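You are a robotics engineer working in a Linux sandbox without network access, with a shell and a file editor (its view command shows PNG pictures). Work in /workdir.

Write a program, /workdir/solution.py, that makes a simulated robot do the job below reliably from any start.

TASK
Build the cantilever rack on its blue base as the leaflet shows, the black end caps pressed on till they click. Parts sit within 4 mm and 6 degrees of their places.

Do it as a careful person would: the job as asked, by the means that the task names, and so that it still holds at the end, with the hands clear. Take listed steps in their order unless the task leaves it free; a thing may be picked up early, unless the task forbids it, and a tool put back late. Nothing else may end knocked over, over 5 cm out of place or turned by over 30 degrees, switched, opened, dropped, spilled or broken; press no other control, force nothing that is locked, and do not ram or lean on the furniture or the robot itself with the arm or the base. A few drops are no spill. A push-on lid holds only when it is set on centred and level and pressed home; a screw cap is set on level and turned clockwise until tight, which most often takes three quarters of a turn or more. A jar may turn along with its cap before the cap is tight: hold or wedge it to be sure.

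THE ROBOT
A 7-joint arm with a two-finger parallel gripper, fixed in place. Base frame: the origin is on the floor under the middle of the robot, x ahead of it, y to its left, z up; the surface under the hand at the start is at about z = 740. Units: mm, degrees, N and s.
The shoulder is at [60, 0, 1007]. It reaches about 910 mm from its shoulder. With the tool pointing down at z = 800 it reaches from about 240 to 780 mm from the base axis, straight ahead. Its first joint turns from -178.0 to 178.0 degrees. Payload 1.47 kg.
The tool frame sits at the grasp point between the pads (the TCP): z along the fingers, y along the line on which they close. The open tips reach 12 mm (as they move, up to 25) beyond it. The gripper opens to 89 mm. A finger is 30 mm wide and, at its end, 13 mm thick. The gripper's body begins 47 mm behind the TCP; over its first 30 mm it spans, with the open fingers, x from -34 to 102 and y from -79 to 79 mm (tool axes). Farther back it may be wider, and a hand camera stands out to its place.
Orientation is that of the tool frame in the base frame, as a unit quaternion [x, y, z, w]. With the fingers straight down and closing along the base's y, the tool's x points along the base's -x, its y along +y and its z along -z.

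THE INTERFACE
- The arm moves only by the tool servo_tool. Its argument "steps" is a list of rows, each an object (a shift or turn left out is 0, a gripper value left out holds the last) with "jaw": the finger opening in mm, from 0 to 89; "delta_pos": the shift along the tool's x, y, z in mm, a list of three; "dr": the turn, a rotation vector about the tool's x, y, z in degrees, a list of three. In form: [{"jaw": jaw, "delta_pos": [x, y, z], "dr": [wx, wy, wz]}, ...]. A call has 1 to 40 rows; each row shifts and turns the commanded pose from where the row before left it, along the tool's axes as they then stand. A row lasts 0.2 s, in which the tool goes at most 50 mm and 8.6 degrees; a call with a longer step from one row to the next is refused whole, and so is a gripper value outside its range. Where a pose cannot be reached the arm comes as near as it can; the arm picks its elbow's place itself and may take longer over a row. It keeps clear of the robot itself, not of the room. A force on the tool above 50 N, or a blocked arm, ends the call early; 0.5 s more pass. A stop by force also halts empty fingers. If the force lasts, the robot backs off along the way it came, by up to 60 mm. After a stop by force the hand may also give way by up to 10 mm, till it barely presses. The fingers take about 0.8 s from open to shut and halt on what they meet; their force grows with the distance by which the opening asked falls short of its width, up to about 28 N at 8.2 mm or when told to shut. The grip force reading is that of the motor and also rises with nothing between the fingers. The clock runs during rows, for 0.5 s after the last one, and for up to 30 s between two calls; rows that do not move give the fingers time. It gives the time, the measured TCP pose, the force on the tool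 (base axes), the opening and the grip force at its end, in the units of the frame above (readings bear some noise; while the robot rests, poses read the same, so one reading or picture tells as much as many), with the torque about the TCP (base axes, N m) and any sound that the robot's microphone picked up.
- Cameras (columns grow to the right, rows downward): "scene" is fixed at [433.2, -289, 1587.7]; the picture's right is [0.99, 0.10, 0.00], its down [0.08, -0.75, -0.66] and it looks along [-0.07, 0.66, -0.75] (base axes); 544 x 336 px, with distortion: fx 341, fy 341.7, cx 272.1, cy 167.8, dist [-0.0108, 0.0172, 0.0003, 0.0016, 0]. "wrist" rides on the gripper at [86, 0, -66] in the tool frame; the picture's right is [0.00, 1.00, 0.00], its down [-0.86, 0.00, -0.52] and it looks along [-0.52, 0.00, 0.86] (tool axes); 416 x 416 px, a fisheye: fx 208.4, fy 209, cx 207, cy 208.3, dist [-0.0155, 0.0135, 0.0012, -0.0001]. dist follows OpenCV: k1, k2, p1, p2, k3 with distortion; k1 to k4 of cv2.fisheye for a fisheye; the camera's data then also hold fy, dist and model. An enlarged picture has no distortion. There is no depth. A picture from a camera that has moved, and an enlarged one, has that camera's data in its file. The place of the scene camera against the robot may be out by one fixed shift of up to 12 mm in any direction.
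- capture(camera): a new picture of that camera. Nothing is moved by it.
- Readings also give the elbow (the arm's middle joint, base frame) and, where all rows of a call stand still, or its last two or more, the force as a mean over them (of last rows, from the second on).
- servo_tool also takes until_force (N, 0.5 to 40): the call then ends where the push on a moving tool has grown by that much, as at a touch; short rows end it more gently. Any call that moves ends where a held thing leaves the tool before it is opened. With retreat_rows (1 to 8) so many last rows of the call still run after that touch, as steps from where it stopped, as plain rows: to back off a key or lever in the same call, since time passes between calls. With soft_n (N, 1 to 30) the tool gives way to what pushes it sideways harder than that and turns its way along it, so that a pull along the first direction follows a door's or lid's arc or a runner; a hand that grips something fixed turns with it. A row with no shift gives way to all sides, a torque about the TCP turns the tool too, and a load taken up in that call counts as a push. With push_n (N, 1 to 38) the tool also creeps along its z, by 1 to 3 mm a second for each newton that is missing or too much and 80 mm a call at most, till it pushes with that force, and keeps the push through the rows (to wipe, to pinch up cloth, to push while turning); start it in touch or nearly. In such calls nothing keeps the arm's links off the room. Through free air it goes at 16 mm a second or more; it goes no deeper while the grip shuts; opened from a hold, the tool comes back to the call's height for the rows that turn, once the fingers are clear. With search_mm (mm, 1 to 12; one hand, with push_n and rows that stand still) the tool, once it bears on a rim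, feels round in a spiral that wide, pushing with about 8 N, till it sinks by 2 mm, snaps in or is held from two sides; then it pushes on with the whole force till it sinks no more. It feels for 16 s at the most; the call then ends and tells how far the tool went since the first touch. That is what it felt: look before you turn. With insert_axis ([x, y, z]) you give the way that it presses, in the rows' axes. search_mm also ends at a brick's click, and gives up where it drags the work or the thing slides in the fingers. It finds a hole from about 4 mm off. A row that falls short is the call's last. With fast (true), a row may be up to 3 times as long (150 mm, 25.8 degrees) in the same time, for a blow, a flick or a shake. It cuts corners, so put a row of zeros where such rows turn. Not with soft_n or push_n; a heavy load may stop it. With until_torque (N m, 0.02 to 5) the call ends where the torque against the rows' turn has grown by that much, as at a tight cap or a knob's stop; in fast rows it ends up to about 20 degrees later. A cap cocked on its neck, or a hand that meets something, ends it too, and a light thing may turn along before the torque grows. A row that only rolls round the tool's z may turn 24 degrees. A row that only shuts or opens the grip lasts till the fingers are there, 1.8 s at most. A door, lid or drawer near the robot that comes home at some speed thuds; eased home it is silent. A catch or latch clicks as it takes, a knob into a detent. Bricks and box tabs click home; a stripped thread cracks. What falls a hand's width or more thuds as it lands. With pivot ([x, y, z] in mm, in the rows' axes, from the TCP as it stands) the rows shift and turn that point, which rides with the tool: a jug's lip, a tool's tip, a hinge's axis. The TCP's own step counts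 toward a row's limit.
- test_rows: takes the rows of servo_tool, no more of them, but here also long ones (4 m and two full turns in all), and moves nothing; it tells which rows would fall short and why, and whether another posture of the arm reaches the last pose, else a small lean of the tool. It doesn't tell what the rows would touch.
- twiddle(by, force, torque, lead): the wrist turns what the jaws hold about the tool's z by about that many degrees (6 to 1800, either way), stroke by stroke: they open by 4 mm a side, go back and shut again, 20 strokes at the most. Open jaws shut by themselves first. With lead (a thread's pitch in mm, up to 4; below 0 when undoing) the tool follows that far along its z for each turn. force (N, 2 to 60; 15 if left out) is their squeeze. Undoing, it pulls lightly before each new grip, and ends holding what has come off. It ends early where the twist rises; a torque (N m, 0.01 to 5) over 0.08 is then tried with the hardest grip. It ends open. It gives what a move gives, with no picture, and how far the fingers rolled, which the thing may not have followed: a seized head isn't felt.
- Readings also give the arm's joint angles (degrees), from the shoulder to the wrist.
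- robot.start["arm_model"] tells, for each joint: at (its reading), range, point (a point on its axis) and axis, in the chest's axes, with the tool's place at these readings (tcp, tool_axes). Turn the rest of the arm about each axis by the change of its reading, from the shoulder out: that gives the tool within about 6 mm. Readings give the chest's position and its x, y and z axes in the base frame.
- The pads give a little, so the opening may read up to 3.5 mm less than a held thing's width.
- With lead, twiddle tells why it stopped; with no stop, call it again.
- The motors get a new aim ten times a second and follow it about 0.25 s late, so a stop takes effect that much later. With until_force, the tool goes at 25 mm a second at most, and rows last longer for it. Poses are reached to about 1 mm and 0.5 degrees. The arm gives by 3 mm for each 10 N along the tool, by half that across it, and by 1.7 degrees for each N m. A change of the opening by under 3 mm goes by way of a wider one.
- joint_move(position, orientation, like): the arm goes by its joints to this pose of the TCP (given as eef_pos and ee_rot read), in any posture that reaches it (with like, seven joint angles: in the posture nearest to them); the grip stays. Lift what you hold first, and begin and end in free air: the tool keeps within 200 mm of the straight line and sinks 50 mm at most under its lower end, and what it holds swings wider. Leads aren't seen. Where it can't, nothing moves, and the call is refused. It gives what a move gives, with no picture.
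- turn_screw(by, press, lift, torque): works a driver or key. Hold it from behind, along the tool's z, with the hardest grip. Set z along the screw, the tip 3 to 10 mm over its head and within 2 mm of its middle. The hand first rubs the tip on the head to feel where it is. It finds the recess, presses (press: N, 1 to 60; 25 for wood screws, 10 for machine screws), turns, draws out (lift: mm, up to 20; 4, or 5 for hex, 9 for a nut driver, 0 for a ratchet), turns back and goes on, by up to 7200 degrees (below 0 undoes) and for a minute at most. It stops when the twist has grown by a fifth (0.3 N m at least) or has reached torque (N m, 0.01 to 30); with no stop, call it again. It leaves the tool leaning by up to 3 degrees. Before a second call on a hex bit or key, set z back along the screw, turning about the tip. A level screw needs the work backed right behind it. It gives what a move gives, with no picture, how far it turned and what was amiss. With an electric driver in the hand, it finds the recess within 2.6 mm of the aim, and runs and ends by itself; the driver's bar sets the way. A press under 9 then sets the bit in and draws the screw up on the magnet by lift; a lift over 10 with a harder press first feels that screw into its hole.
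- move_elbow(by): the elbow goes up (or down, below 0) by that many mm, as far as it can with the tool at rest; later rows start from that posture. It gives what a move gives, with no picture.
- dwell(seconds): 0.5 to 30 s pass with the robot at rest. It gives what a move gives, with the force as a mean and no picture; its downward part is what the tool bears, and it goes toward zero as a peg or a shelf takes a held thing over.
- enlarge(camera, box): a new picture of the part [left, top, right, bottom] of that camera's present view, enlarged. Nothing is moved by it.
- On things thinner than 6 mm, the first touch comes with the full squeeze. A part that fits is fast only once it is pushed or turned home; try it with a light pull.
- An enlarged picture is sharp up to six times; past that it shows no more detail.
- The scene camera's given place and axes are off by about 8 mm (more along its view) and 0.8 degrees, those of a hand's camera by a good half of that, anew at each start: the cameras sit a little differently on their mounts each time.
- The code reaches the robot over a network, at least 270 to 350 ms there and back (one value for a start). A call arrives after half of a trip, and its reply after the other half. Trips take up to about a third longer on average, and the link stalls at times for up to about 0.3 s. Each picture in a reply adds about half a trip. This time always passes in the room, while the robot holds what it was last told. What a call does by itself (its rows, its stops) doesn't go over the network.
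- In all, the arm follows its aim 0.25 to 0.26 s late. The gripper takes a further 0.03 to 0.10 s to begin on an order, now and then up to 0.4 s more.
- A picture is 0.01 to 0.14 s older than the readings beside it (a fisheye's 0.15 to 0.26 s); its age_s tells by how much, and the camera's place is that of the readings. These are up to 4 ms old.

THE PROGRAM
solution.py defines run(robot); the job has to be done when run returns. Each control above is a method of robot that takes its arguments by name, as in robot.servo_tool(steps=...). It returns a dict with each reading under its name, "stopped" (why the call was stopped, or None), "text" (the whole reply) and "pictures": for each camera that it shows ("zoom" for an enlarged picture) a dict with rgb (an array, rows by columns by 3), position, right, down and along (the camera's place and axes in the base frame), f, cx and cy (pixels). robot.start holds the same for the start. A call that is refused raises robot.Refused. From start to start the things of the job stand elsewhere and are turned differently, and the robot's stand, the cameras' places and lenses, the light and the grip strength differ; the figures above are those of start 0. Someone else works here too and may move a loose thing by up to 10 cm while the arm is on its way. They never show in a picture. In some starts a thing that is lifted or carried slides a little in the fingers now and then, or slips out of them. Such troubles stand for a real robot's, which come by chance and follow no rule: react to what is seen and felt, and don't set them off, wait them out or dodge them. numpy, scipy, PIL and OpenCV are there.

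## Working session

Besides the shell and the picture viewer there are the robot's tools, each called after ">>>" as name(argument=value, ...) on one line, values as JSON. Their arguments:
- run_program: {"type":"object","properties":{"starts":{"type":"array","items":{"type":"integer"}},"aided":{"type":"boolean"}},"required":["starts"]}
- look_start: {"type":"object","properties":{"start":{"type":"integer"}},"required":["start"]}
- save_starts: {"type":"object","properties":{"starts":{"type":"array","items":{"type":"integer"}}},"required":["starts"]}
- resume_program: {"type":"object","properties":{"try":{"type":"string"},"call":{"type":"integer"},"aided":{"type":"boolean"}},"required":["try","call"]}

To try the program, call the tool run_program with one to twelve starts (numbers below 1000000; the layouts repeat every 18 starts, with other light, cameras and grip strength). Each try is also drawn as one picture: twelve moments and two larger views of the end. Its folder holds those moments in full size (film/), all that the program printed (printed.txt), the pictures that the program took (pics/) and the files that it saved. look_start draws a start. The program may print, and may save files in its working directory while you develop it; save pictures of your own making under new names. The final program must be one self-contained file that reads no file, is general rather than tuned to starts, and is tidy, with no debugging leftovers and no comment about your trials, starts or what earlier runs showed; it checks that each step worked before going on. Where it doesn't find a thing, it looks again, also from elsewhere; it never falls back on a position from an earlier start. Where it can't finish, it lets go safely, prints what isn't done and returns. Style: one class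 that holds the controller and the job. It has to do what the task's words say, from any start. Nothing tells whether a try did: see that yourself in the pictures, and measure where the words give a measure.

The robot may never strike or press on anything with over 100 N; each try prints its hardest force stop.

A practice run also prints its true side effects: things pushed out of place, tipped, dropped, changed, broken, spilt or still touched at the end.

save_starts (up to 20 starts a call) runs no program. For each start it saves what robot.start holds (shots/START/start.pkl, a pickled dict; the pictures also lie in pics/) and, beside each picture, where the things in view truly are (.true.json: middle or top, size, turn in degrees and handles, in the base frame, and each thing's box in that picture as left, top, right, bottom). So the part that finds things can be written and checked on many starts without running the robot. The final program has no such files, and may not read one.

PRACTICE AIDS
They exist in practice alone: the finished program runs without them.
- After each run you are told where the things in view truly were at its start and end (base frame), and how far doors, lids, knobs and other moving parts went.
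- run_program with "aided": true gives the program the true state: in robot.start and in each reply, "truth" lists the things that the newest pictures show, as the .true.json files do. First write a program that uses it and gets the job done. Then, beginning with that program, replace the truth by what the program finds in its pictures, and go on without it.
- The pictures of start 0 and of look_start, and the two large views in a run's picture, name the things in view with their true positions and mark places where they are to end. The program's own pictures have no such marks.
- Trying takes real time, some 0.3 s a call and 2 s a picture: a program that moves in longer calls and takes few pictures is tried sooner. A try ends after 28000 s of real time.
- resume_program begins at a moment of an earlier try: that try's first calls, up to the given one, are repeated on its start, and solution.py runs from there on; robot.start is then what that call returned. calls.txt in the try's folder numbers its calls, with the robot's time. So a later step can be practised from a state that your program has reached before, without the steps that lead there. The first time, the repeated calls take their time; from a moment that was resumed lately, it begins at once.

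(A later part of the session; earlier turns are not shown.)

```bash
cd /workdir/dev; cat src/j_act.py src/k_job.py devrun.py
```

```text
    # ------------------------------------------------------------ measuring

    def outline_of(self, thing, margin):
        """Points round a thing that a picture of it has to take in."""
        return (moved(thing.pose, SHAPES[thing.kind].edge[::5])[:, None] + margin * CORNERS).reshape(-1, 3)

    def confirm(self, thing, views):
        """Fit a loose part anew to these close views, and tell whether each of them shows it there."""
        kind = thing.kind
        sights = self.sights(views, kind, thing.pose, thing)
        labels = self.unclaimed(views, SHAPES[kind].colours[0], thing)
        pose = self.appraise(kind, thing.pose, sights, labels, (6, 4), thing).pose
        best = self.best_variant(kind, pose, sights, labels, thing)
        pose = best.pose
        if kind in ('upright', 'pin', 'cap') and abs(pose[2, 2]) > 0.995:
            pose = frame(position=pose[:3, 3]) @ turn(*np.degrees(np.cross(pose[:3, 2], UP * np.sign(pose[2, 2])))) @ frame(pose[:3, :3])
            pose = self.fit(kind, pose, sights, (2, 1.5), firmness((3, 3, 3, 0.01, 0.01, 5)))[0]
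        if kind == 'pin':
            pose = pose @ turn(z=-difference(thing.pose, pose)[5])
        area, right, _ = self.coverage(kind, pose, sights, labels).T
        LOG('confirm', kind, difference(thing.pose, pose), round(best.share, 2), right / (area + 1), TRUTH(kind, pose))
        strict = 0.6 if any(np.linalg.norm(spot - pose[:3, 3]) < 8 for spot in self.rejected) else 1
        if best.share < 0.45 * strict or (right < 0.55 * strict * area - 20).any():
            self.rejected.append(thing.pose[:3, 3])
            return False
        thing.pose = pose
        return True

    def refine_near(self, spot, views, *without):
        """Correct the poses of what lies close to a spot, where these views show it well."""
        for thing in self.things:
            boxes = thing.pose @ SHAPES[thing.kind].boxes
            if thing not in without and not thing.slot and thing.kind != 'leaflet' and box_distance(spot[None], boxes).min() < 55:
                sights = self.sights(views, thing.kind, thing.pose, thing)
                holds = FLAT if thing.kind not in PARTS else firmness((1, 1, 1, 1, 1, 1))
                pose, share = self.fit(thing.kind, thing.pose, sights, (4, 3, 2), holds)
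                if share > 0.6 and len(sights) > 1:
                    thing.pose = pose

    def measure_grip(self, view):
        """Fit how the part sits between the pads, which let it slide and turn in their plane only; tell if it did."""
        kind, pad = self.held.kind, shift(z=12)
        sights = self.sights([view], kind, self.held.pose, self.held)

        def settle(grip, reaches, play):
            holds = firmness((play, 0.3, play, 0.3, 0.8 * play, 0.3), inverse(grip) @ pad)
            pose, share = self.fit(kind, view.tool @ grip, sights, reaches, holds)
            area, right, gain = self.coverage(kind, pose, sights).sum(0)
            return share * gain / (area + 1), inverse(view.tool) @ pose

        def slide(grip):
            return difference(pad, grip @ inverse(self.firm_grip) @ pad)

        merit, grip = settle(self.firm_grip, (3, 2, 1.5), 0.5)
        LOG('grip', kind, slide(grip), round(merit, 2), TRUTH(kind, view.tool @ grip, view.tool))
        slid = False
        if merit < 0.62 or np.abs(slide(grip)).max() > 1.5:
            guesses = [pad @ shift(x, 0, z) @ turn(y=angle) @ inverse(pad) @ self.firm_grip
                       for x, z, angle in product((-10, -5, 0, 5, 10), (-8, -4, 0, 4, 8, 14), SLIP_TURNS)]
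            gains = [self.coverage(kind, view.tool @ guess, sights)[:, 2].sum() for guess in guesses]
            fits = [settle(guess, (6, 4, 3, 2, 1.5), 3) for guess in [grip] + [guesses[k] for k in np.argsort(gains)[-6:]]]
            best, other = max(fits, key=lambda fit: fit[0] - 0.004 * np.linalg.norm(slide(fit[1])))
            slid = best > max(merit + 0.08, 0.35)
            LOG('regrip', kind, slid, slide(other), round(best, 2), TRUTH(kind, view.tool @ other, view.tool))
            if slid:
                grip = self.firm_grip = other
        self.grip = grip if slid or merit > 0.35 else self.firm_grip
        self.carry_along()
        return slid

    def move_in_rack(self, thing, pose):
        """Give a part of the rack a new pose, and move along all that it bears."""
        slots = [slot for step in self.steps[1:] for slot in step if slot.part and slot.part is not thing]
        offsets = [inverse(seat_of(slot)) @ slot.part.pose for slot in slots]
        thing.pose = pose
        for slot, offset in zip(slots, offsets):
            slot.part.pose = seat_of(slot) @ offset

    def measure_bearers(self, slot, views):
        """Correct the poses of the parts that bear a place, and tell whether they are seen about where they were."""
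        seen = False
        for thing in [bearer.part for bearer, _ in slot.seats]:
            sights = self.sights(views, thing.kind, thing.pose, thing)
            pose, share = self.fit(thing.kind, thing.pose, sights, (4, 3, 2, 1.5), rack_play(thing.kind))
            LOG('bearer', thing.kind, difference(thing.pose, pose), round(share, 2), TRUTH(thing.kind, pose))
            if share > 0.4:
                self.move_in_rack(thing, pose)
                seen = True
        return seen

    # ------------------------------------------------------------ handling

    def opening(self, tool, width, *without):
        """The widest of a few openings at which the fingers have room at this pose."""
        gaps = np.minimum(width + np.array([24, 16, PLAY]), WIDE_OPEN)
        room = clearance(tool @ np.array([fingers(gap) for gap in gaps]), self.obstacles(*without), 5)
        return gaps[np.argmax(room >= min(room[-1], 4))]

    def trim(self, tool, point):
        """Bring the hand to this pose more closely than one move does, above all this point of its frame."""
        for left in (3, 2, 1, 0):
            error = (tool - self.tool)[:3] @ np.r_[point, 1]
            twist = difference(self.tool, tool)[3:]
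            if (np.linalg.norm(error) < 1.2 - 0.15 * left and np.abs(twist).max() < 0.7 - 0.12 * left) or not left:
                break
            self.glide(shift(*0.75 * error) @ self.tool @ shift(*point) @ turn(*0.75 * twist) @ shift(*-point))
        LOG('trim', 3 - left, error, twist)

    def take(self, move):
        """Look at the part from two sides and pick it up; or only note where it is, if it isn't as it was."""
        site, thing = move.site, move.site.thing
        before, tool = thing.pose, site.pose @ move.grasp
        thing.tries += 0.25
        self.set_jaw(self.opening(tool, move.width + site.askew, thing))
        views = self.look(before[:3, 3], SHAPES[thing.kind].reach + 20, [Record(tool=standoff(tool))],
                          distances=(230, 300, 380), leans=(28, 40), near=move.joints)
        if self.is_gone(thing, views, 1):
            return self.forget(thing)
        try:
            self.go(standoff(tool), move.joints)
        except Stuck:
            thing.failed.append(tool)
            raise
        views.append(self.photograph(self.outline_of(thing, 15)))
        if not self.confirm(thing, views):
            return self.forget(thing)
        change = difference(before, thing.pose)
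        site.pose = thing.pose @ inverse(before) @ site.pose
        tool = site.pose @ move.grasp
        self.refine_near(tool[:3, 3], views, thing)
        cramped = np.isinf(self.access([site], move.grasp[None], np.array([move.width]))[0][0])
        if np.linalg.norm(change[:3]) > 5 or np.linalg.norm(change[3:]) > 8 or (cramped and thing.tries % 1 < 0.5):
            return None
        return self.grasp(thing, tool, move)

    def grasp(self, thing, tool, move):
        """Go in to a part, shut the fingers on it and lift it."""
        thing.tries += 1
        thing.failed.append(tool)
        try:
            self.glide(tool @ shift(z=-40), tool, until_force=8)
            if np.linalg.norm(difference(self.tool, tool)[:3]) > 5:
                raise Stuck(f'the fingers met something on their way to the {thing.kind}')
            self.trim(tool, np.zeros(3))
            miss = difference(self.tool, tool)
            gap = self.set_jaw(0)['finger_gap']
            LOG('took', miss, gap, self.reading['gripper_force'])
            if not -3.5 < gap - move.width < 2 + move.site.askew:
                raise Stuck(f'the fingers shut at {gap:.0f} mm on the {thing.kind}')
            self.held, self.width = thing, move.width
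            self.grip = self.firm_grip = shift(miss[0], 0, miss[2]) @ turn(y=miss[4]) @ inverse(move.grasp)
            if self.glide(shift(z=30) @ self.tool, until_force=16)['stopped']:
                self.glide(tool, until_force=8)
                raise Stuck(f'the {thing.kind} is caught')
        except Stuck:
            self.let_go(move.width + move.site.askew, thing)
            raise
        thing.tries, thing.failed = 0, []
        self.check(self.glide(shift(z=30) @ self.tool, pace=20))
        self.measure_grip(self.photograph(self.outline_of(thing, 12)))

    def let_go(self, width, thing):
        """Open the fingers and draw the hand back."""
        self.held = None
        self.set_jaw(self.opening(self.tool, width, thing))
        self.glide(self.tool @ shift(z=-40), standoff(self.tool), pace=20)

    def set_down(self, move):
        """Stand or lay the held part on the table."""
        thing, pose = self.held, move.site.pose
        self.go(shift(z=60) @ pose @ inverse(self.grip), move.joints)
        if self.measure_grip(self.photograph(self.outline_of(thing, 12))):
            return
        tool = pose @ inverse(self.grip)
        self.check(self.glide(shift(z=14) @ tool, pace=20))
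        self.glide(shift(z=-4) @ tool, pace=3, until_force=3)
        LOG('down', difference(pose, thing.pose), self.reading['force'])
        thing.pose, thing.tries, thing.parked = shift(*(thing.pose - pose)[:2, 3]) @ pose, 0, True
        self.errands = [errand for errand in self.errands if errand is not thing]
        self.let_go(self.width, thing)

    def put_away(self):
        """Set the held part down in a way in which it rests well, or else as it is held."""
        kind = self.held.kind
        as_held = self.stations(kind, [(frame(self.held.pose[:3, :3]), 0)])
        move = (self.plan(kind, [], [], self.stations(kind))
                or self.plan(kind, [], [], [self.site(shift(z=z) @ site.pose, z) for site in as_held for z in (0, 6, 14)]))
        if not move:
            raise Stuck(f'there is no room to set the {kind} down')
        self.set_down(move)

    def fit_in(self, move):
        """Feed the held part into its place, or draw it back if it doesn't go home."""
        thing, slot = self.held, move.site.slot
        kind, same = thing.kind, inverse(seat_of(slot)) @ move.site.pose
        slot.misses += 1
        self.go(shift(*move.site.way[0]) @ move.site.pose @ inverse(self.grip), move.joints)
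        view = self.photograph(np.vstack([self.outline_of(thing, 10), moved(move.site.pose, SHAPES[kind].corners)]))
        if self.measure_grip(view):
            slot.misses -= 1
            return
        if not self.measure_bearers(slot, [view]) and slot.misses % 2:
            self.inspect()
            return
        seat = seat_of(slot) @ same
        tools = [shift(*offset) @ seat @ inverse(self.grip) for offset in way_in(kind, seat)]
        self.check(self.glide(*tools[:2], pace=12))
        self.trim(tools[1], moved(self.grip @ inverse(same), np.array([TIPS[kind]]))[0])
        if not self.feed(seat):
            thing.tries += 1
            self.glide(tools[1], pace=6, until_force=20)
            self.glide(*tools[1::-1], pace=12)
            raise Stuck(f'the {kind} did not go home')
        thing.slot, slot.part, thing.pose = slot, thing, seat @ inverse(same)
        self.let_go(self.width, thing)
        if not self.is_seated(thing, [self.photograph(self.outline_of(thing, 20))], 1):
            self.inspect()

    def feed(self, seat):
        """Push the held part from the mouth of its place to its seat, feeling for the way if it catches."""
        kind, down = self.held.kind, -seat[:3, 2]

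        def short():
            return moved(inverse(seat) @ self.held.pose - np.eye(4), SHAPES[kind].corners)[:, 2].max()

        self.glide(shift(*down * (DEPTHS[kind] + 7)) @ self.tool, pace=4, until_force=8)
        LOG('in', difference(seat, self.held.pose), self.reading['force'], str(self.reading['stopped'])[:18])
        if short() > 2.5:
            self.call('servo_tool', steps=[{}] * 3, push_n=15, search_mm=4 if short() > DEPTHS[kind] - 6 else 2,
                      insert_axis=(down @ self.tool[:3, :3]).tolist())
            LOG('search', difference(seat, self.held.pose), self.reading['force'], self.reading['stopped'][:70])
        if kind == 'cap':
            for push in (15, 25, 36):
                self.call('servo_tool', steps=[{}] * 8, push_n=push)
                LOG('press', push, difference(seat, self.held.pose), self.reading['force'], self.reading['text'][-150:].replace('\n', ' '))
        return short() < 3.5

    # ------------------------------------------------------------ keeping track

    def is_gone(self, thing, views, least):
        """Whether so many of these views show the spot of a thing well, and most of those show it bare."""
        area, right, _ = self.coverage(thing.kind, thing.pose, self.sights(views, thing.kind, thing.pose, thing)).T
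        well = area > 0.1 * SHAPES[thing.kind].area.sum()
        return well.sum() >= least and (right < 0.3 * area)[well].mean() > 0.5

    def is_seated(self, thing, views, least):
        """Whether so many of these views show a part of the rack at its seat; its pose is corrected by them."""
        kind, seat = thing.kind, seat_of(thing.slot)
        sights = self.sights(views, kind, thing.pose, thing)
        pose, share = self.fit(kind, thing.pose, sights, (4, 3, 2), rack_play(kind))
        area, right, _ = self.coverage(kind, pose, sights).T
        off = difference(seat, pose)
        LOG('seated', kind, off, round(share, 2), right / (area + 1), TRUTH(kind, pose))
        return share > 0.4 and (right > 0.7 * area + 20).sum() >= least and np.linalg.norm(off[:3]) < 3.5

    def missing(self):
        return [kind for kind in PARTS if len(self.all_of(kind)) < SHAPES[kind].count]

    def update(self, views):
        """Strike off what these views show to be gone, and find in them what is missing."""
        self.things = [thing for thing in self.things
                       if thing.slot or thing is self.held or thing.kind == 'leaflet' or not self.is_gone(thing, views, 2)]
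        return [spot for kind in self.missing() for spot in self.find(views, kind)]

    def search(self, spot):
        """Look round a spot where things may have changed."""
        self.update(self.look_round(np.r_[spot[:2], TABLE_Z + 15], 210, 3))
        LOG('search', spot, self.missing())

    def inspect(self):
        views = self.look_round(self.all_of('base')[0].pose[:3, 3] + 130 * UP, 190, 3, distances=(420, 500), leans=(36, 48))
        for thing in self.rack()[:]:
            if thing.kind != 'base':
                self.is_seated(thing, views, 1)
        return True

    # ------------------------------------------------------------ the job

    def open_slots(self):
        """The places of the leaflet's first unfinished step that are still empty."""
        return next(filter(None, ([slot for slot in step if not slot.part] for step in self.steps)), [])

    def finished_rack(self, kind='cap'):
        """The boxes of the parts that are still to come, up to the last one of this kind."""
        slots = [slot for step in self.steps for slot in step]
        last = max(k for k, slot in enumerate(slots) if slot.kind == kind)
        return np.concatenate([np.zeros((0, 4, 4))]
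                              + [seat_of(slot) @ SHAPES[slot.kind].boxes for slot in slots[:last + 1] if not slot.part])

    def is_cut_off(self, thing):
        """Whether a part would be hard to take once the rack has grown as far as it will have by then."""
        things, reserved = self.things, self.reserved
        stations = self.stations(thing.kind)
        self.things = [other for other in things if other is thing or other not in self.loose()]
        self.reserved = self.finished_rack(thing.kind)
        move = self.plan(thing.kind, self.sources(thing, False), [], stations)
        self.things, self.reserved = things, reserved
        return not move or move.cost > 16

    def make_room(self, things, boxes):
        """Have the loose part that lies nearest to these boxes set aside next; else nudge one of these things."""
        others = [other for other in self.loose() if not other.parked and other not in self.errands]
        gaps = [clearance((other.pose @ SHAPES[other.kind].boxes)[None], boxes, 200)[0] - 60 * (other.kind == 'upright')
                for other in others]
        for k in np.argsort(gaps):
            if gaps[k] < 45 and self.plan_from([others[k]], [], self.stations(others[k].kind)):
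                self.errands.append(others[k])
                return True
        return any(self.nudge(thing) for thing in things)

    def nudge(self, thing):
        return False

    def advance(self):
        """Make the next move of the job, and tell whether there was one."""
        slots = self.open_slots()
        self.errands = [thing for thing in self.errands if thing in self.things]
        kind = slots[0].kind if slots else None
        if self.held:
            wanted = self.held.kind == kind and self.held not in self.errands
            move = wanted and self.plan(kind, [], self.stations(kind), self.goals(slots))
            SHOW(move)
            if not move:
                self.put_away()
            elif move.site.slot:
                self.fit_in(move)
            else:
                self.set_down(move)
        elif self.doubts:
            self.search(self.doubts.pop())
        elif not slots:
            return not self.inspect()
        elif self.errands:
            thing = self.errands[-1]
            move = self.plan_from([thing], [], self.stations(thing.kind))
            SHOW(move)
            if move:
                self.take(move)
            elif not self.make_room([thing], thing.pose @ SHAPES[thing.kind].boxes):
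                self.errands.pop()
        elif not self.loose(kind):
            return False
        else:
            things = self.loose(kind)
            move = self.plan_from(things, self.stations(kind), self.goals(slots))
            SHOW(move)
            if move:
                self.take(move)
            elif self.plan_from(things, [], self.stations(kind)):
                return self.make_room([], np.concatenate([seat_of(slot) @ SHAPES[kind].boxes for slot in slots]))
            else:
                return self.make_room(things, np.concatenate([thing.pose @ SHAPES[kind].boxes for thing in things]))
        return True

    def build(self):
        self.errands = [thing for thing in self.loose() if self.is_cut_off(thing)]
        LOG('errands', [(t.kind, t.pose[:3, 3].round()) for t in self.errands])
        troubles = 0
        for _ in range(250):
            try:
                if troubles > 12 or not self.advance():
                    break
            except Stuck as trouble:
                LOG('STUCK', trouble)
                troubles += 1
        LOG('END', [slot.kind for slot in self.open_slots()])
"""Helpers for development runs."""
import sys,os,re,pickle,time,traceback
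import rack
from rack import *
from spy import *
np.set_printoptions(suppress=True,precision=1,linewidth=200)
def start_no(): return int(re.search(r'start(\d+)',os.getcwd()).group(1))
def snap(s,b):
    os.makedirs('snap',exist_ok=True)
    d={k:v for k,v in b.__dict__.items() if k not in ('robot','views') and not callable(v)}; d['reading']={k:v for k,v in b.reading.items() if k not in ('pictures','truth')}
    pickle.dump(d,open('snap/%04d.pkl'%(len(s.log)+s.first),'wb'))
def restore(b,run,call):
    b.__dict__.update(pickle.load(open('/workdir/runs/%s/snap/%04d.pkl'%(run,call),'rb')))
def setup(robot):
    LOGF=open('log.txt','w')
    s=Spy(robot); s.first=0; b=s.b=RackBuilder(s)
    adv=b.advance
    def advance(*a):
        snap(s,b); return adv(*a)
    b.advance=advance
    def log(*a): print('%d %ds'%(len(s.log),time.time()-s.t0),*[np.array(x) if isinstance(x,list) and x and isinstance(x[0],float) else x for x in a],file=LOGF,flush=True)
    def truth(kind,pose,tool=None):
        c=[x for x in s.truth or [] if x['name'].endswith(kind)]
        if not c: return ''
        p=pose[:3,3]+(31*UP if kind=='base' else 0); t=min(c,key=lambda x:np.linalg.norm(x['centre']-p))
        if np.linalg.norm(t['centre']-p)>60: return 'T?'
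        e=(p-t['centre'])@(np.eye(3) if tool is None else tool[:3,:3])
        return 'T%s tilt %.0f/%.0f'%(e.round(1),np.degrees(np.arccos(np.clip(pose[2,2],-1,1))),t['tilt'])+('' if tool is None else ' G%s'%((t['centre']-tool[:3,3])@tool[:3,:3]).round(0))
    def show(m):
        if m: log('plan',m.site.slot and m.site.slot.kind or m.site.thing and m.site.thing.kind or 'down',round(m.cost,1),m.site.pose[:3,3].round(),m.grasp[:3,3].round(),m.grasp[:3,2],m.joints.round(),'ASKEW'*bool(m.site.askew))
    rack.TRUTH=truth; rack.SHOW=show; rack.LOG=s.note=log; return s,b
def quick(b):
    g=45+(start_no()-45)%18; th=pickle.load(open(f'/workdir/dev/gt/{g}.pkl','rb'))[0]; b.table=pickle.load(open(f'/workdir/dev/gt/table{g}.pkl','rb'))
    for k,p in th: b.add(k,levelled(p)@shift(z=9.5) if k=='cap' else p)
    b.glide(shift(z=max(1120-b.tool[2,3],10))@b.tool); b.reserved=np.zeros((0,4,4))
    base=b.all_of('base')[0]; V=[]
    for roll in (0,90,-90,0): V+=b.look(base.pose[:3,3],150,V,distances=(380,460),rolls=(roll,))
    base.pose=b.calibrate(base.pose,V,(12,10,8,6,4,3,2,2)); base.slot=b.steps[0][0]; base.slot.part=base
    rack.LOG('mount',difference(CAMERA,b.mount))
```

```bash
cd /workdir/dev; sed -n '/def overview/,$p' src_ctx4/h_move.py; grep -n "def " src_ctx4/h_move.py | tail -8; cat t_see.py spy.py build.py show.py
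```

```text
    def overview(self, heading):
        return self.look(np.r_[SHOULDER[:2], TABLE_Z] + 540 * turn(z=heading)[:3, 0], 900,
                         distances=(620, 660), leans=(6, 14, 22))

    def survey(self, sides):
        """Picture the table patch by patch from so many sides each, most closely where things lie."""
        bare = self.likelihood(self.views, self.unclaimed(self.views, GREY), VOTES[GREY], *self.over_table([10]))
        cells = self.table.cells.reshape(-1, 3)
        hidden = box_distance(cells, self.all_of('leaflet')[0].pose @ LEAFLET_BACK).min(1) < 40
        busy = cv2.blur(np.float32(bare[..., 0] < 0.15), (15, 15)).ravel() * (self.table.inset.ravel() > 15) > 0.02
        usable = (self.table.inset.ravel() > 0) & ~hidden & (radius(cells) < 900)
        cells = cells[usable & (busy | (np.arange(len(cells)) % 7 == 0))]
        centres, patches = kmeans2(cells, 6, minit='++', seed=self.made)
        order = np.argsort(azimuth(centres) * np.sign(azimuth(self.table.top[:3, 3]) - self.joints[0] + 0.01))
        for k in order:
            reach = np.percentile(np.linalg.norm(cells[patches == k] - centres[k], axis=1), 97) + 60
            self.look_round(centres[k] + 30 * UP, reach, sides, distances=(420, 500))

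    def look_round(self, centre, reach, sides, **options):
        views = []
        for _ in range(sides):
            views += self.look(centre, reach, views, **options)
        return views

    def explore(self):
        """Find the table and all that stands on it, keeping above everything until that is done."""
        self.glide(shift(z=max(1120 - self.tool[2, 3], 10)) @ self.tool)
        self.overview(azimuth(self.tool[:3, 3]))
        self.map_table(self.views)
        for heading in sorted(azimuth(self.table.top[:3, 3]) + (-22, 22), key=lambda angle: abs(angle - self.joints[0])):
            self.overview(heading)
        self.map_table(self.views)
        self.find_leaflet(self.views)
        wide = len(self.views)
        for _ in range(3):
            self.survey(3)
            self.find_leaflet(self.views)
            base = self.place_base(self.views[wide:])
            if base:
                break
        else:
            raise Stuck('the base is not in sight')
        close = []
        for roll in (90, -90):
            close += self.look(base.pose[:3, 3], 150, close, distances=(380, 460), rolls=(roll,))
        base.pose = self.calibrate(base.pose, self.views[wide:], (6, 4, 3, 2, 2))
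        self.map_table(self.views)
        del self.views[:wide]
121:    def glide(self, *poses, pace=40.0, **options):
138:    def set_jaw(self, gap):
143:    def photograph(self, points, least=26):
162:    def look(self, centre, reach, earlier=(), distances=(300, 380, 460), leans=(12, 24, 36), rolls=(0,), near=None):
195:    def overview(self, heading):
199:    def survey(self, sides):
213:    def look_round(self, centre, reach, sides, **options):
219:    def explore(self):
from gt import *
def diff(b,s):
    th=pickle.load(open(f'/workdir/dev/gt/{45+(s-45)%18}.pkl','rb'))[0]; out=[]
    for k,p in th:
        if k not in ('arm','tie','upright','pin'): continue
        c=b.all_of(k)
        if not c: continue
        x=min(c,key=lambda x:np.linalg.norm(x.pose[:3,3]-p[:3,3])); d=difference(p,x.pose); a=np.linalg.norm(d[3:]) if k!='pin' else np.degrees(np.arccos(min(1,p[:3,2]@x.pose[:3,2])))
        if np.linalg.norm(d[:3])>3.5 or a>9: out.append('%s@%s d%.0f a%.0f'%(k,p[:3,3].astype(int).tolist(),np.linalg.norm(d[:3]),a))
    return {k:f.count-len(b.all_of(k)) for k,f in SHAPES.items() if len(b.all_of(k))!=f.count},out
def see(s,dbg=None):
    b,P,V=load(s); t=time.time(); tt=[]
    b.map_table(V[:3]); b.find_leaflet(V[:21]); b.place_base(V[3:21])
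    if not b.all_of('base'): print(s,'no base'); return b,P,V
    B=b.all_of('base')[0]; B.pose=b.calibrate(B.pose,V[3:],(6,4,3,2,2)); b.map_table(V); tt.append(time.time()-t)
    for g in ('arm holder','upright holder','tie holder','pin holder','upright','tie','arm','pin','cap'):
        rack.DEBUG=print if g==dbg else lambda *a:0
        (b.find if g in PARTS else b.find_holder)(V[3:],g); tt.append(time.time()-t)
    print(s,difference(CAMERA,b.mount).round(1),int(tt[-1]),*diff(b,s),[(*t.pose[:3,3].astype(int).tolist(),int(np.degrees(np.arccos(t.pose[2,2])))) for t in b.all_of('cap')],flush=True)
    pickle.dump(([(x.kind,x.pose) for x in b.things],b.mount,0),open(f'/tmp/w{s}.pkl','wb'))
    return b,P,V
def one(s): see(s)
if __name__=='__main__':
    from multiprocessing import Pool
    with Pool(2) as p: p.map(one,list(map(int,sys.argv[1:])),1)
"""Recording proxy for development runs."""
import pickle,time,traceback,numpy as np
KNOWN={'stopped','text','time','eef_pos','ee_rot','force','moment','finger_gap','gripper_force','joint angles','elbow',"joints allow a turn about the tool's z of",'chest position','chest axes','pictures','mean force','the tool went since the first touch'}
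class Spy:
    def __init__(s,robot):
        s._r=robot; s.note=print; s.b=None; s.Refused=robot.Refused; s.start=dict(robot.start); s.start.pop('truth',None); s.log=[]; s.pics=[]; s.gap=robot.start.get('finger_gap',88); s.truth=robot.start.get('truth'); s.t0=time.time(); s.c0=time.process_time()
    def __getattr__(s,name):
        def f(**k):
            if s.pics and 'things' not in s.pics[-1] and s.b: s.pics[-1].update(things=[(t.kind,t.pose.copy(),t is s.b.held,bool(t.slot)) for t in s.b.things],mount=s.b.mount,grey=s.b.greys[-1])
            try: r=getattr(s._r,name)(**k)
            except s.Refused as e:
                s.log.append(dict(call=name,args=k,refused=str(e))); s.note('REFUSED',len(s.log),name,str(e)[:80],np.round(k.get('like',0))); raise
            r=dict(r); t=r.pop('truth',None); s.truth=t or s.truth; s.gap=r.get('finger_gap',s.gap)
            s.log.append(dict({a:b for a,b in r.items() if a!='pictures'},call=name,args=k,truth=t))
            odd=[k for k in r if k not in KNOWN and not k.startswith('stopped in row') and 'of its own' not in k]
            if odd: s.note('ODD',{k:r[k] for k in odd})
            if name=='enlarge': s.pics.append(dict(r['pictures']['zoom'],gap=s.gap,call=len(s.log),truth=t))
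            return r
        return f
    def save(s): pickle.dump((s.pics,s.log),open('data.pkl','wb'))
import glob
s=''.join(open(f).read() for f in sorted(glob.glob('/workdir/dev/src/*.py')))
open('/workdir/dev/rack.py','w').write(s)
from t6 import *
def show(items,fn='/tmp/m.png',cols=3,size=520):
    ims=[];lab=[]
    for r,calls in items:
        P,L=pickle.load(open(glob.glob(f'/workdir/runs/*{r}/data.pkl')[-1],'rb')); b=RackBuilder(Fake())
        for c in calls:
            p=min(P,key=lambda p:abs(p['call']-c)); q=p if 'things' in p else P[-2]; b.greys=[q['grey']]; v=b.make_view(p,p['gap']); b.mount=q['mount']; setworld(b,q)
            ims.append(overlay(b,v,p['rgb'],1.5)); lab.append('%s %d'%(r,p['call']))
    mont(ims,min(cols,len(ims)),fn,size,lab)
if __name__=='__main__':
    show([(a.split(':')[0],list(map(int,a.split(':')[1].split(',')))) for a in sys.argv[1:]])
```

```bash
cd /workdir/runs; ls; cut -c1-210 017_start103/log.txt | tail -60
```

```text
002_start14
003_start14
004_start14
005_start14
006_start14
007_start18
007_start19
007_start20
007_start21
007_start22
007_start23
007_start24
007_start25
007_start26
008_start18
009_start36
009_start37
009_start38
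009_start39
009_start40
009_start41
009_start42
009_start43
009_start44
010_start45
010_start47
011_start46
011_start48
011_start49
011_start50
011_start51
011_start52
011_start53
011_start54
011_start55
011_start56
011_start57
011_start58
012_start59
012_start60
012_start61
012_start62
013_start63
013_start64
013_start65
013_start66
014_start72
015_start72
016_start74
016_start81
016_start86
016_start90
017_start103
017_start105
017_start107
017_start108
315 967s ODD {'hardest press of base, trunk or arm so far': '36 N'}
316 968s ODD {'hardest press of base, trunk or arm so far': '36 N'}
317 970s grip tie [ 0.2 -0.1 -0.3 -0.   0.1 -0.1] 0.83 T?
318 973s ODD {'hardest press of base, trunk or arm so far': '36 N'}
319 976s ODD {'hardest press of base, trunk or arm so far': '36 N'}
319 976s down [-0.4  1.1  0.1 -0.  -0.1 -0.1] [-0.6 -0.1  0.4]
320 978s ODD {'hardest press of base, trunk or arm so far': '36 N'}
321 979s ODD {'hardest press of base, trunk or arm so far': '36 N'}
321 980s plan tie 9.8 [-235.  534.  840.] [ 36. -21.  13.] [ 0.  1. -0.] [  68.   46.   30.  108.   80.   71. -148.] 
322 981s ODD {'hardest press of base, trunk or arm so far': '36 N'}
323 985s ODD {'hardest press of base, trunk or arm so far': '36 N'}
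324 986s ODD {'hardest press of base, trunk or arm so far': '36 N'}
326 990s ODD {'hardest press of base, trunk or arm so far': '36 N'}
327 991s ODD {'hardest press of base, trunk or arm so far': '36 N'}
328 993s confirm tie [ 0.5 -0.2  0.1  0.7 -0.2 -0. ] 0.94 [1.  0.9] T?
329 996s ODD {'hardest press of base, trunk or arm so far': '36 N'}
330 998s ODD {'hardest press of base, trunk or arm so far': '36 N'}
330 998s trim 1 [0.5 0.  0.1] [0.1 0.  0.2]
331 1000s ODD {'hardest press of base, trunk or arm so far': '36 N'}
331 1000s took [ 0.1  0.  -0.5  0.1  0.   0.2] 14.9 27.3
332 1003s ODD {'hardest press of base, trunk or arm so far': '36 N'}
333 1005s ODD {'hardest press of base, trunk or arm so far': '36 N'}
334 1007s ODD {'hardest press of base, trunk or arm so far': '36 N'}
335 1009s grip tie [ 0.1 -0.2  0.3 -0.   0.2 -0.2] 0.74 T?
335 1009s plan tie 4.3 [278. 483. 917.] [ 36. -21.  13.] [-0.  1.  0.] [ 43.  11.   0. 146. 132.  74. -73.] 
336 1014s ODD {'hardest press of base, trunk or arm so far': '36 N'}
337 1018s ODD {'hardest press of base, trunk or arm so far': '36 N'}
338 1020s ODD {'hardest press of base, trunk or arm so far': '36 N'}
339 1021s ODD {'hardest press of base, trunk or arm so far': '36 N'}
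340 1023s grip tie [ 0.  0. -0. -0. -0. -0.] -0.0 T?
340 1023s regrip tie False [ 0.  0. -0. -0. -0. -0.] -0.0 T?
340 1023s bearer upright [ 0.  0.  0. -0. -0.  0.] 0.0 T[-12.  -11.1  -0. ] tilt 0/0
340 1023s bearer upright [-0.2  0.2  0.  -0.1 -0.1 -0.1] 0.17 T[-10.6   5.7   0.1] tilt 0/0
341 1027s ODD {'hardest press of base, trunk or arm so far': '36 N'}
342 1029s ODD {'hardest press of base, trunk or arm so far': '36 N'}
343 1032s ODD {'hardest press of base, trunk or arm so far': '36 N'}
344 1034s ODD {'hardest press of base, trunk or arm so far': '36 N'}
346 1040s ODD {'hardest press of base, trunk or arm so far': '36 N'}
347 1041s ODD {'hardest press of base, trunk or arm so far': '36 N'}
349 1046s ODD {'hardest press of base, trunk or arm so far': '36 N'}
350 1048s ODD {'hardest press of base, trunk or arm so far': '36 N'}
351 1050s seated upright [ 0.5 -0.  -0.  -0.2  0.1  0.1] 0.03 [0.5 0.3 0.3] T[-11.8 -10.5   0. ] tilt 0/0
351 1050s seated upright [ 1.  -2.1 -0.2  0.8  0.4 -0.1] 0.12 [0.9 0.7 0.7] T[-9.4  3.4 -0.1] tilt 1/0
351 1050s seated tie [ 0.2  1.3  0.7 -0.6  0.6 -0.7] 0.19 [0.3 0.9 1. ] T[-12.6  -1.    1.2] tilt 1/0
351 1051s plan tie 5.3 [278. 483. 917.] [ 36. -20.  13.] [-0.  1. -0.] [ 44.  11.   0. 146. 132.  74. -73.] 
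352 1055s ODD {'hardest press of base, trunk or arm so far': '36 N'}
353 1057s ODD {'hardest press of base, trunk or arm so far': '36 N'}
354 1060s ODD {'hardest press of base, trunk or arm so far': '36 N'}
355 1062s ODD {'hardest press of base, trunk or arm so far': '36 N'}
356 1065s grip tie [ 0.  0. -0.  0. -0. -0.] -0.0 T?
356 1065s regrip tie False [ 0.  0. -0.  0.  0. -0.] -0.0 T?
356 1065s bearer upright [ 0.  0.  0. -0. -0.  0.] 0.0 T[-12.  -11.1  -0. ] tilt 0/0
356 1065s bearer upright [ 1.   0.5  0.1 -0.2  0.5  0. ] 0.13 T[-9.4  6.   0.1] tilt 1/0
357 1069s ODD {'hardest press of base, trunk or arm so far': '36 N'}
358 1071s ODD {'hardest press of base, trunk or arm so far': '36 N'}
359 1073s ODD {'hardest press of base, trunk or arm so far': '36 N'}
359 1073s trim 2 [-0.2  0.8 -0.2] [ 0.1  0.2 -0.3]
360 1076s ODD {'hardest press of base, trunk or arm so far': '36 N'}
360 1076s in [ 1.2  0.1 26.2  0.4  0.   0.4] [-0.1  0.8  0.2] stopped in row 4: 
361 1108s ODD {'hardest press of base, trunk or arm so far': '36 N'}
```

```bash
cd /workdir/dev; grep -v "ODD" ../runs/017_start103/log.txt | cut -c1-200 | sed -n 30,100p; grep -n ODD ../runs/017_start103/log.txt | head -3
```

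```text
77 264s plan down 12.1 [-234.  390.  860.] [-0. 21. 16.] [ 0.  -0.9 -0.5] [  77.   32.   30.  107.   40.   76. -132.] 
81 277s grip upright [-0.  -0.2  0.1 -0.1 -0.1 -0.2] 0.67 T[ 1.  -0.7 -0.6] tilt 0/0 G[-5.  0. 27.]
83 284s down [ 0.5 -1.8  0.6 -0.1 -0.1  0. ] [ 0.2  0.  -3.6]
85 288s plan upright 7.1 [-235.  388.  860.] [-0. -7. -9.] [ 0.   0.9 -0.5] [-159.   51.  -60.  111.  -16.   62.  -63.] 
95 307s confirm upright [ 0.3 -0.4  0.4 -0.  -0.   0. ] 0.65 [0.9 0.9] T[ 0.7 -0.   0.4] tilt 0/0
98 312s trim 2 [-0.7  0.7 -0.3] [ 0.   0.2 -0.1]
99 314s took [ 0.4  0.9  0.   0.   0.2 -0.1] 25.3 27.9
103 322s grip upright [ 0.1  0.  -0.   0.1  0.1 -0.1] 0.36 T[ 0.   0.2 -0.3] tilt 0/0 G[-10.  -0.   2.]
103 323s regrip upright False [-0.1  0.   0.2  0.1  0.3 -0. ] 0.37 T[-0.2  0.2  0. ] tilt 0/0 G[-10.  -0.   2.]
103 323s plan upright 1.5 [368. 461. 882.] [ 0. -7. -8.] [-0.   0.9 -0.5] [ 46.  12.   0. 133. 112.  39.  38.] 
109 344s grip upright [ 0.1 -0.   0.1  0.1  0.  -0.2] 0.57 T[-0.4 -0.1 -0.1] tilt 0/0 G[-10.   0.   2.]
109 344s regrip upright False [ 0.1 -0.   0.2  0.1  0.1 -0.2] 0.57 T[-0.5 -0.1 -0. ] tilt 0/0 G[-10.   0.   2.]
109 344s bearer base [ 0.  0.  0. -0. -0. -0.] 0.0 T[-0.4  0.4  0.1] tilt 0/0
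118 370s seated upright [ 0.3 -0.2 -0.1  0.   0.1  0.1] 0.47 [0.9 0.9 0.9] T[-0.   0.3 -0.1] tilt 0/0
118 370s plan upright 2.5 [368. 461. 882.] [-0. -7. -8.] [-0.   0.9 -0.5] [ 46.  12.   0. 133. 112.  39.  38.] 
122 380s grip upright [ 0.1 -0.1  0.   0.1  0.1 -0.2] 0.5 T[ 0.1 -1.1 -0.1] tilt 0/0 G[-11.   1.   2.]
122 380s regrip upright False [-0.3 -0.1  0.7  0.1  0.8 -0.1] 0.54 T[-0.4 -1.1  0.7] tilt 1/0 G[-11.   1.   2.]
122 380s bearer base [ 0.  0.  0. -0. -0. -0.] 0.0 T[-0.4  0.4  0.1] tilt 0/0
125 385s trim 2 [ 0.1  0.3 -0.8] [-0.2 -0.3 -0.3]
126 390s in [ 0.8 -0.4  0.2  0.1 -0.1 -0.4] [ 0.8 -0.4 -2.5] stopped in row 13:
130 396s seated upright [ 0.7 -0.2  0.1 -0.  -0.   0.1] 0.74 [0.9] T[0.3 0.4 0.2] tilt 0/0
130 401s plan tie 27.7 [272. 535. 762.] [-101.    0.   19.] [ 0.7  0.  -0.7] [ 93.  37.   0. 105. -55.  60. 132.] 
141 423s confirm tie [-0.4 -0.5  0.9  0.9  0.3  0.1] 0.88 [1.  0.9] T[0.6 0.3 0.8] tilt 1/0
144 429s trim 2 [-0.2 -0.3  0.2] [ 0.1 -0.1 -0.2]
145 431s took [-0.   0.3 -0.3  0.1 -0.1 -0.2] 15.4 27.9
149 441s grip tie [ 0.1 -0.   0.3  0.3 -0.3 -0.3] 0.85 T[ 0.4 -0.   0.1] tilt 1/0 G[57. -1. 85.]
149 443s plan down 20.5 [-234.  390.  840.] [-101.    0.   19.] [ 0.7 -0.  -0.7] [  77.   30.   30.  100. -142.  -55. -106.] 
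153 458s REFUSED 153 joint_move it found no way there; nothing moved [  78.   25.   30.   95. -143.  -61.  -99.]
154 459s REFUSED 154 joint_move it found no way there; nothing moved [  73.   19.   24.  104. -110.  -34.  -73.]
155 460s REFUSED 155 joint_move it found no way there; nothing moved [  82.   25.   19.   85. -120.  -18.  -27.]
156 460s REFUSED 156 joint_move it found no way there; nothing moved [  74.   31.   24.   82. -127.  -39.  -57.]
156 460s STUCK there is no free way
156 463s plan down 20.5 [-234.  390.  840.] [-101.    0.   19.] [ 0.7 -0.  -0.7] [  77.   30.   30.  100. -142.  -55. -106.] 
157 466s REFUSED 157 joint_move it found no way there; nothing moved [  78.   25.   30.   95. -143.  -61.  -99.]
158 467s REFUSED 158 joint_move it found no way there; nothing moved [  77.   22.   23.  101. -102.  -25.  -67.]
159 468s REFUSED 159 joint_move it found no way there; nothing moved [  64.   20.   30.   95. -144.  -75. -106.]
160 468s REFUSED 160 joint_move it found no way there; nothing moved [  65.   12.   27.  102. -128.  -59.  -84.]
160 468s STUCK there is no free way
160 471s plan down 20.5 [-234.  390.  840.] [-101.    0.   19.] [ 0.7 -0.  -0.7] [  77.   30.   30.  100. -142.  -55. -106.] 
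161 474s REFUSED 161 joint_move it found no way there; nothing moved [  78.   25.   30.   95. -143.  -61.  -99.]
162 475s REFUSED 162 joint_move it found no way there; nothing moved [  76.   28.   28.   88. -141.  -59.  -88.]
166 487s grip tie [ 0.1 -0.2  0.   0.1  0.1 -0.2] 0.5 T[-3.5 -0.9 -6.4] tilt 90/90 G[62.  0. 91.]
166 487s regrip tie True [-4.5 -0.4 13.8  0.2  0.6 -0.1] 0.75 T[-7.5 -1.3  6.9] tilt 89/90 G[62.  0. 91.]
166 490s plan down 20.1 [-234.  390.  840.] [-107.   -0.   32.] [ 0.7 -0.  -0.7] [  75.   29.   30.  101. -141.  -56. -108.] 
169 498s grip tie [ 0.4 -0.   0.2 -0.  -0.   0.1] 0.7 T[-6.8 -0.8  6.6] tilt 90/92 G[61.  0. 91.]
171 502s down [-0.5 -0.2 -0.  -0.   0.2 -0.1] [-0.6  0.  -1.5]
173 505s plan tie 9.9 [-234.  390.  840.] [-36.   0.  21.] [ 0.  0. -1.] [  65.   34.   30.  128.   78.   77. -156.] 
182 538s confirm tie [-0.4 -0.9  7.4  0.2  0.   0.2] 0.94 [1.  0.9] T[0.5 0.8 0.4] tilt 90/90
182 538s plan tie 10.3 [-227.  390.  840.] [-36.   0.  21.] [ 0.  0. -1.] [  93.   30.    0.  128.   86.   92. -158.] 
191 572s confirm tie [ 0.  -0.1 -0.3 -0.  -0.  -0. ] 0.92 [1.  0.9] T[0.1 0.6 0.4] tilt 90/90
193 576s trim 1 [0.4 0.1 0.1] [0.2 0.  0.3]
194 577s took [ 0.1  0.  -0.4  0.2  0.   0.3] 14.9 27.6
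198 586s grip tie [-0.3 -0.1 -0.   0.   0.2 -0.1] 0.77 T[ 0.3 -0.1  0.3] tilt 90/90 G[-36.   0.  20.]
198 586s plan tie 4.0 [278. 483. 817.] [-36.   0.  21.] [ 0.  0. -1.] [  69.   18.    0.  116.   -0.   45. -109.] 
203 603s grip tie [-0.2 -0.1 -0.  -0.  -0.  -0.2] 0.71 T[-0.6  0.   0.7] tilt 0/0 G[-35.   0.  20.]
203 603s bearer upright [ 0.3 -0.6 -0.   0.1  0.   0.1] 0.57 T[-0.  -0.1 -0. ] tilt 0/0
203 603s bearer upright [ 0.  0.  0. -0. -0. -0.] 0.0 T[-0.3  0.5  0.1] tilt 0/0
207 610s trim 3 [-0.7 -0.1  0.3] [0.1 0.3 0.1]
208 613s in [ 0.8 -0.3  7.2  0.1 -0.3 -0. ] [ 0.2 -0.8 -1.5] stopped in row 8: 
209 627s search [ 0.8 -0.4 -0.1  0.5  0.1 -0.2] [-9.1 -0.6 -2.3] stopped in row 3: it sank and bears again, or is held from two sides; 
213 635s seated tie [ 0.5 -0.6  0.1  0.3  0.2 -0.3] 0.89 [0.9] T[-0.2  0.1  0.6] tilt 0/0
213 640s plan tie 24.7 [335. 669. 747.] [-32.  24.  13.] [-0.3 -1.   0. ] [ 67.  61.   0.  58.  15.  53. 114.] 
222 660s confirm tie [ 1.7 -1.  -0.5  0.1  0.   0.2] 0.94 [1. 1.] T?
225 670s STUCK the fingers met something on their way to the tie
225 676s plan tie 31.5 [336. 668. 746.] [-32.  24.  13.] [-0.3 -1.   0. ] [ 67.  61.   0.  59.  15.  53. 114.] 
234 695s confirm tie [-0.2 -0.   0.1  0.1 -0.   0. ] 0.93 [0.9 1. ] T?
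238 705s trim 3 [1.1 1.4 1.8] [ 0.2 -0.2 -0.4]
239 708s took [-1.  -1.7 -1.6  0.2 -0.2 -0.4] 15.2 27.5
243 718s grip tie [ 0.2 -0.2 -0.5 -0.1 -0.2 -0.3] 0.79 T?
243 720s plan down 21.1 [-234.  390.  840.] [-32.  22.  13.] [-0.3 -1.  -0. ] [-155.   71.  -60.  105.  -10.   67.  120.] 
251 745s grip tie [ 0.1 -0.   0.3 -0.  -0.8 -0. ] 0.2 T?
88:208 613s ODD {'the wrist leant on something, up to 8 N': ''}
90:209 627s ODD {'the wrist leant on something, up to 25 N': ''}
92:210 630s ODD {'the wrist leant on something, up to 15 N': ''}
```

```bash
cd /workdir/dev; for s in 103 105 107 108; do echo == $s; grep "ODD" ../runs/017_start$s/log.txt | cut -d' ' -f3- | uniq -c | cut -c1-170 | head -20; done; grep -v "hardest press" ../runs/017_start103/log.txt | cut -c1-200 | sed -n '86,94p;100,128p'
```

```text
== 103
      1 ODD {'the wrist leant on something, up to 8 N': ''}
      1 ODD {'the wrist leant on something, up to 25 N': ''}
      1 ODD {'the wrist leant on something, up to 15 N': ''}
      1 ODD {'the wrist leant on something, up to 5 N': ''}
      1 ODD {'the forearm leant on something, up to 36 N': '', 'hardest press of base, trunk or arm so far': '36 N'}
      1 ODD {'the forearm leant on something, up to 13 N': '', 'hardest press of base, trunk or arm so far': '36 N'}
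      1 ODD {'the forearm leant on something, up to 12 N': '', 'hardest press of base, trunk or arm so far': '36 N'}
      7 ODD {'hardest press of base, trunk or arm so far': '36 N'}
      1 ODD {'the forearm leant on something, up to 11 N': '', 'hardest press of base, trunk or arm so far': '36 N'}
      1 ODD {'the forearm leant on something, up to 9 N': '', 'hardest press of base, trunk or arm so far': '36 N'}
      2 ODD {'the forearm leant on something, up to 12 N': '', 'hardest press of base, trunk or arm so far': '36 N'}
      1 ODD {'the forearm leant on something, up to 10 N': '', 'hardest press of base, trunk or arm so far': '36 N'}
      1 ODD {'the forearm leant on something, up to 11 N': '', 'hardest press of base, trunk or arm so far': '36 N'}
     99 ODD {'hardest press of base, trunk or arm so far': '36 N'}
== 105
      1 ODD {'the wrist leant on something, up to 22 N': ''}
      1 ODD {'the wrist leant on something, up to 16 N': ''}
      1 ODD {'the wrist leant on something, up to 5 N': ''}
      2 ODD {'heard': 'thud'}
== 107
== 108
203 603s bearer upright [ 0.  0.  0. -0. -0. -0.] 0.0 T[-0.3  0.5  0.1] tilt 0/0
207 610s trim 3 [-0.7 -0.1  0.3] [0.1 0.3 0.1]
208 613s ODD {'the wrist leant on something, up to 8 N': ''}
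208 613s in [ 0.8 -0.3  7.2  0.1 -0.3 -0. ] [ 0.2 -0.8 -1.5] stopped in row 8: 
209 627s ODD {'the wrist leant on something, up to 25 N': ''}
209 627s search [ 0.8 -0.4 -0.1  0.5  0.1 -0.2] [-9.1 -0.6 -2.3] stopped in row 3: it sank and bears again, or is held from two sides; 
210 630s ODD {'the wrist leant on something, up to 15 N': ''}
211 632s ODD {'the wrist leant on something, up to 5 N': ''}
213 635s seated tie [ 0.5 -0.6  0.1  0.3  0.2 -0.3] 0.89 [0.9] T[-0.2  0.1  0.6] tilt 0/0
238 705s trim 3 [1.1 1.4 1.8] [ 0.2 -0.2 -0.4]
239 708s took [-1.  -1.7 -1.6  0.2 -0.2 -0.4] 15.2 27.5
243 718s grip tie [ 0.2 -0.2 -0.5 -0.1 -0.2 -0.3] 0.79 T?
243 720s plan down 21.1 [-234.  390.  840.] [-32.  22.  13.] [-0.3 -1.  -0. ] [-155.   71.  -60.  105.  -10.   67.  120.] 
251 745s grip tie [ 0.1 -0.   0.3 -0.  -0.8 -0. ] 0.2 T?
251 745s regrip tie True [-4.2 -0.3  6.8  0.2 -3.6 -0.2] 0.71 T?
251 749s plan down 21.2 [-234.  390.  840.] [-26.  28.  13.] [-0.2 -1.   0. ] [-154.   73.  -60.  103.  -11.   71.  120.] 
254 757s grip tie [-0.1 -0.  -0.1  0.   0.1  0. ] 0.77 T?
256 762s down [ 1.5  0.3  0.8 -0.2 -0.1  0.3] [-0.9 -0.2 -0.7]
258 766s plan tie 10.1 [-234.  389.  840.] [36. -8. 13.] [ 0.  1. -0.] [  72.   50.   30.  102.   50.   92. -141.] 
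270 839s confirm tie [ 0.5  5.3 -0.2  0.4 -0.2 -0. ] 0.93 [1. 1.] T?
270 840s plan tie 10.6 [-238.  386.  840.] [36. -8. 13.] [ 0.  1. -0.] [  73.   49.   30.  102.   50.   92. -141.] 
279 876s confirm tie [ 0.3 -0.1 -0.1 -0.6  0.  -0.1] 0.91 [1. 1.] T?
282 882s trim 2 [ 0.3 -0.6 -0.3] [-0.2 -0.   0.3]
283 883s took [-0.3 -0.7  0.1 -0.2 -0.   0.3] 14.7 28.3
287 892s grip tie [-0.1 -0.1 -0.1 -0.1  0.2 -0.3] 0.35 T?
287 892s regrip tie True [-12.6  -0.    1.   -0.    0.1  -0.3] 0.76 T?
287 893s plan down 19.8 [-234.  534.  840.] [49. -9. 13.] [-0.  1.  0.] [  70.   44.   30.  108.   82.   71. -147.] 
290 901s grip tie [ 0.   0.  -0.2 -0.  -0.   0. ] 0.84 T?
292 906s down [ 0.1  0.3 -0.5  0.2  0.2 -0.1] [-0.8  0.3  0.1]
294 910s plan tie 9.8 [-234.  534.  840.] [ 36. -21.  13.] [ 0.  1. -0.] [  68.   46.   30.  108.   80.   71. -148.] 
301 923s confirm tie [ 0.4 -0.4  0.7  0.9 -0.2  0.1] 0.94 [1.  0.9] T?
303 928s trim 1 [-0.2 -0.4 -0.5] [-0.2  0.3  0.2]
304 929s took [-0.5 -0.4  0.2 -0.2  0.3  0.2] 14.9 27.7
308 938s grip tie [-0.  -0.1  0.1 -0.   0.1 -0.2] 0.33 T?
308 938s regrip tie True [-14.6  -0.    1.1   0.    0.2  -0.2] 0.82 T?
308 939s plan down 13.4 [-234.  534.  748.] [ 51. -22.  13.] [-0.  1. -0.] [  68.   54.   60.  104.  -55.   58. -147.] 
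313 954s grip tie [-0.1  0.1 -0.1 -0.1  0.7 -0.2] 0.23 T?
313 954s regrip tie True [-5.4  0.   3.1 -0.1  4.1  0.1] 0.77 T?
```

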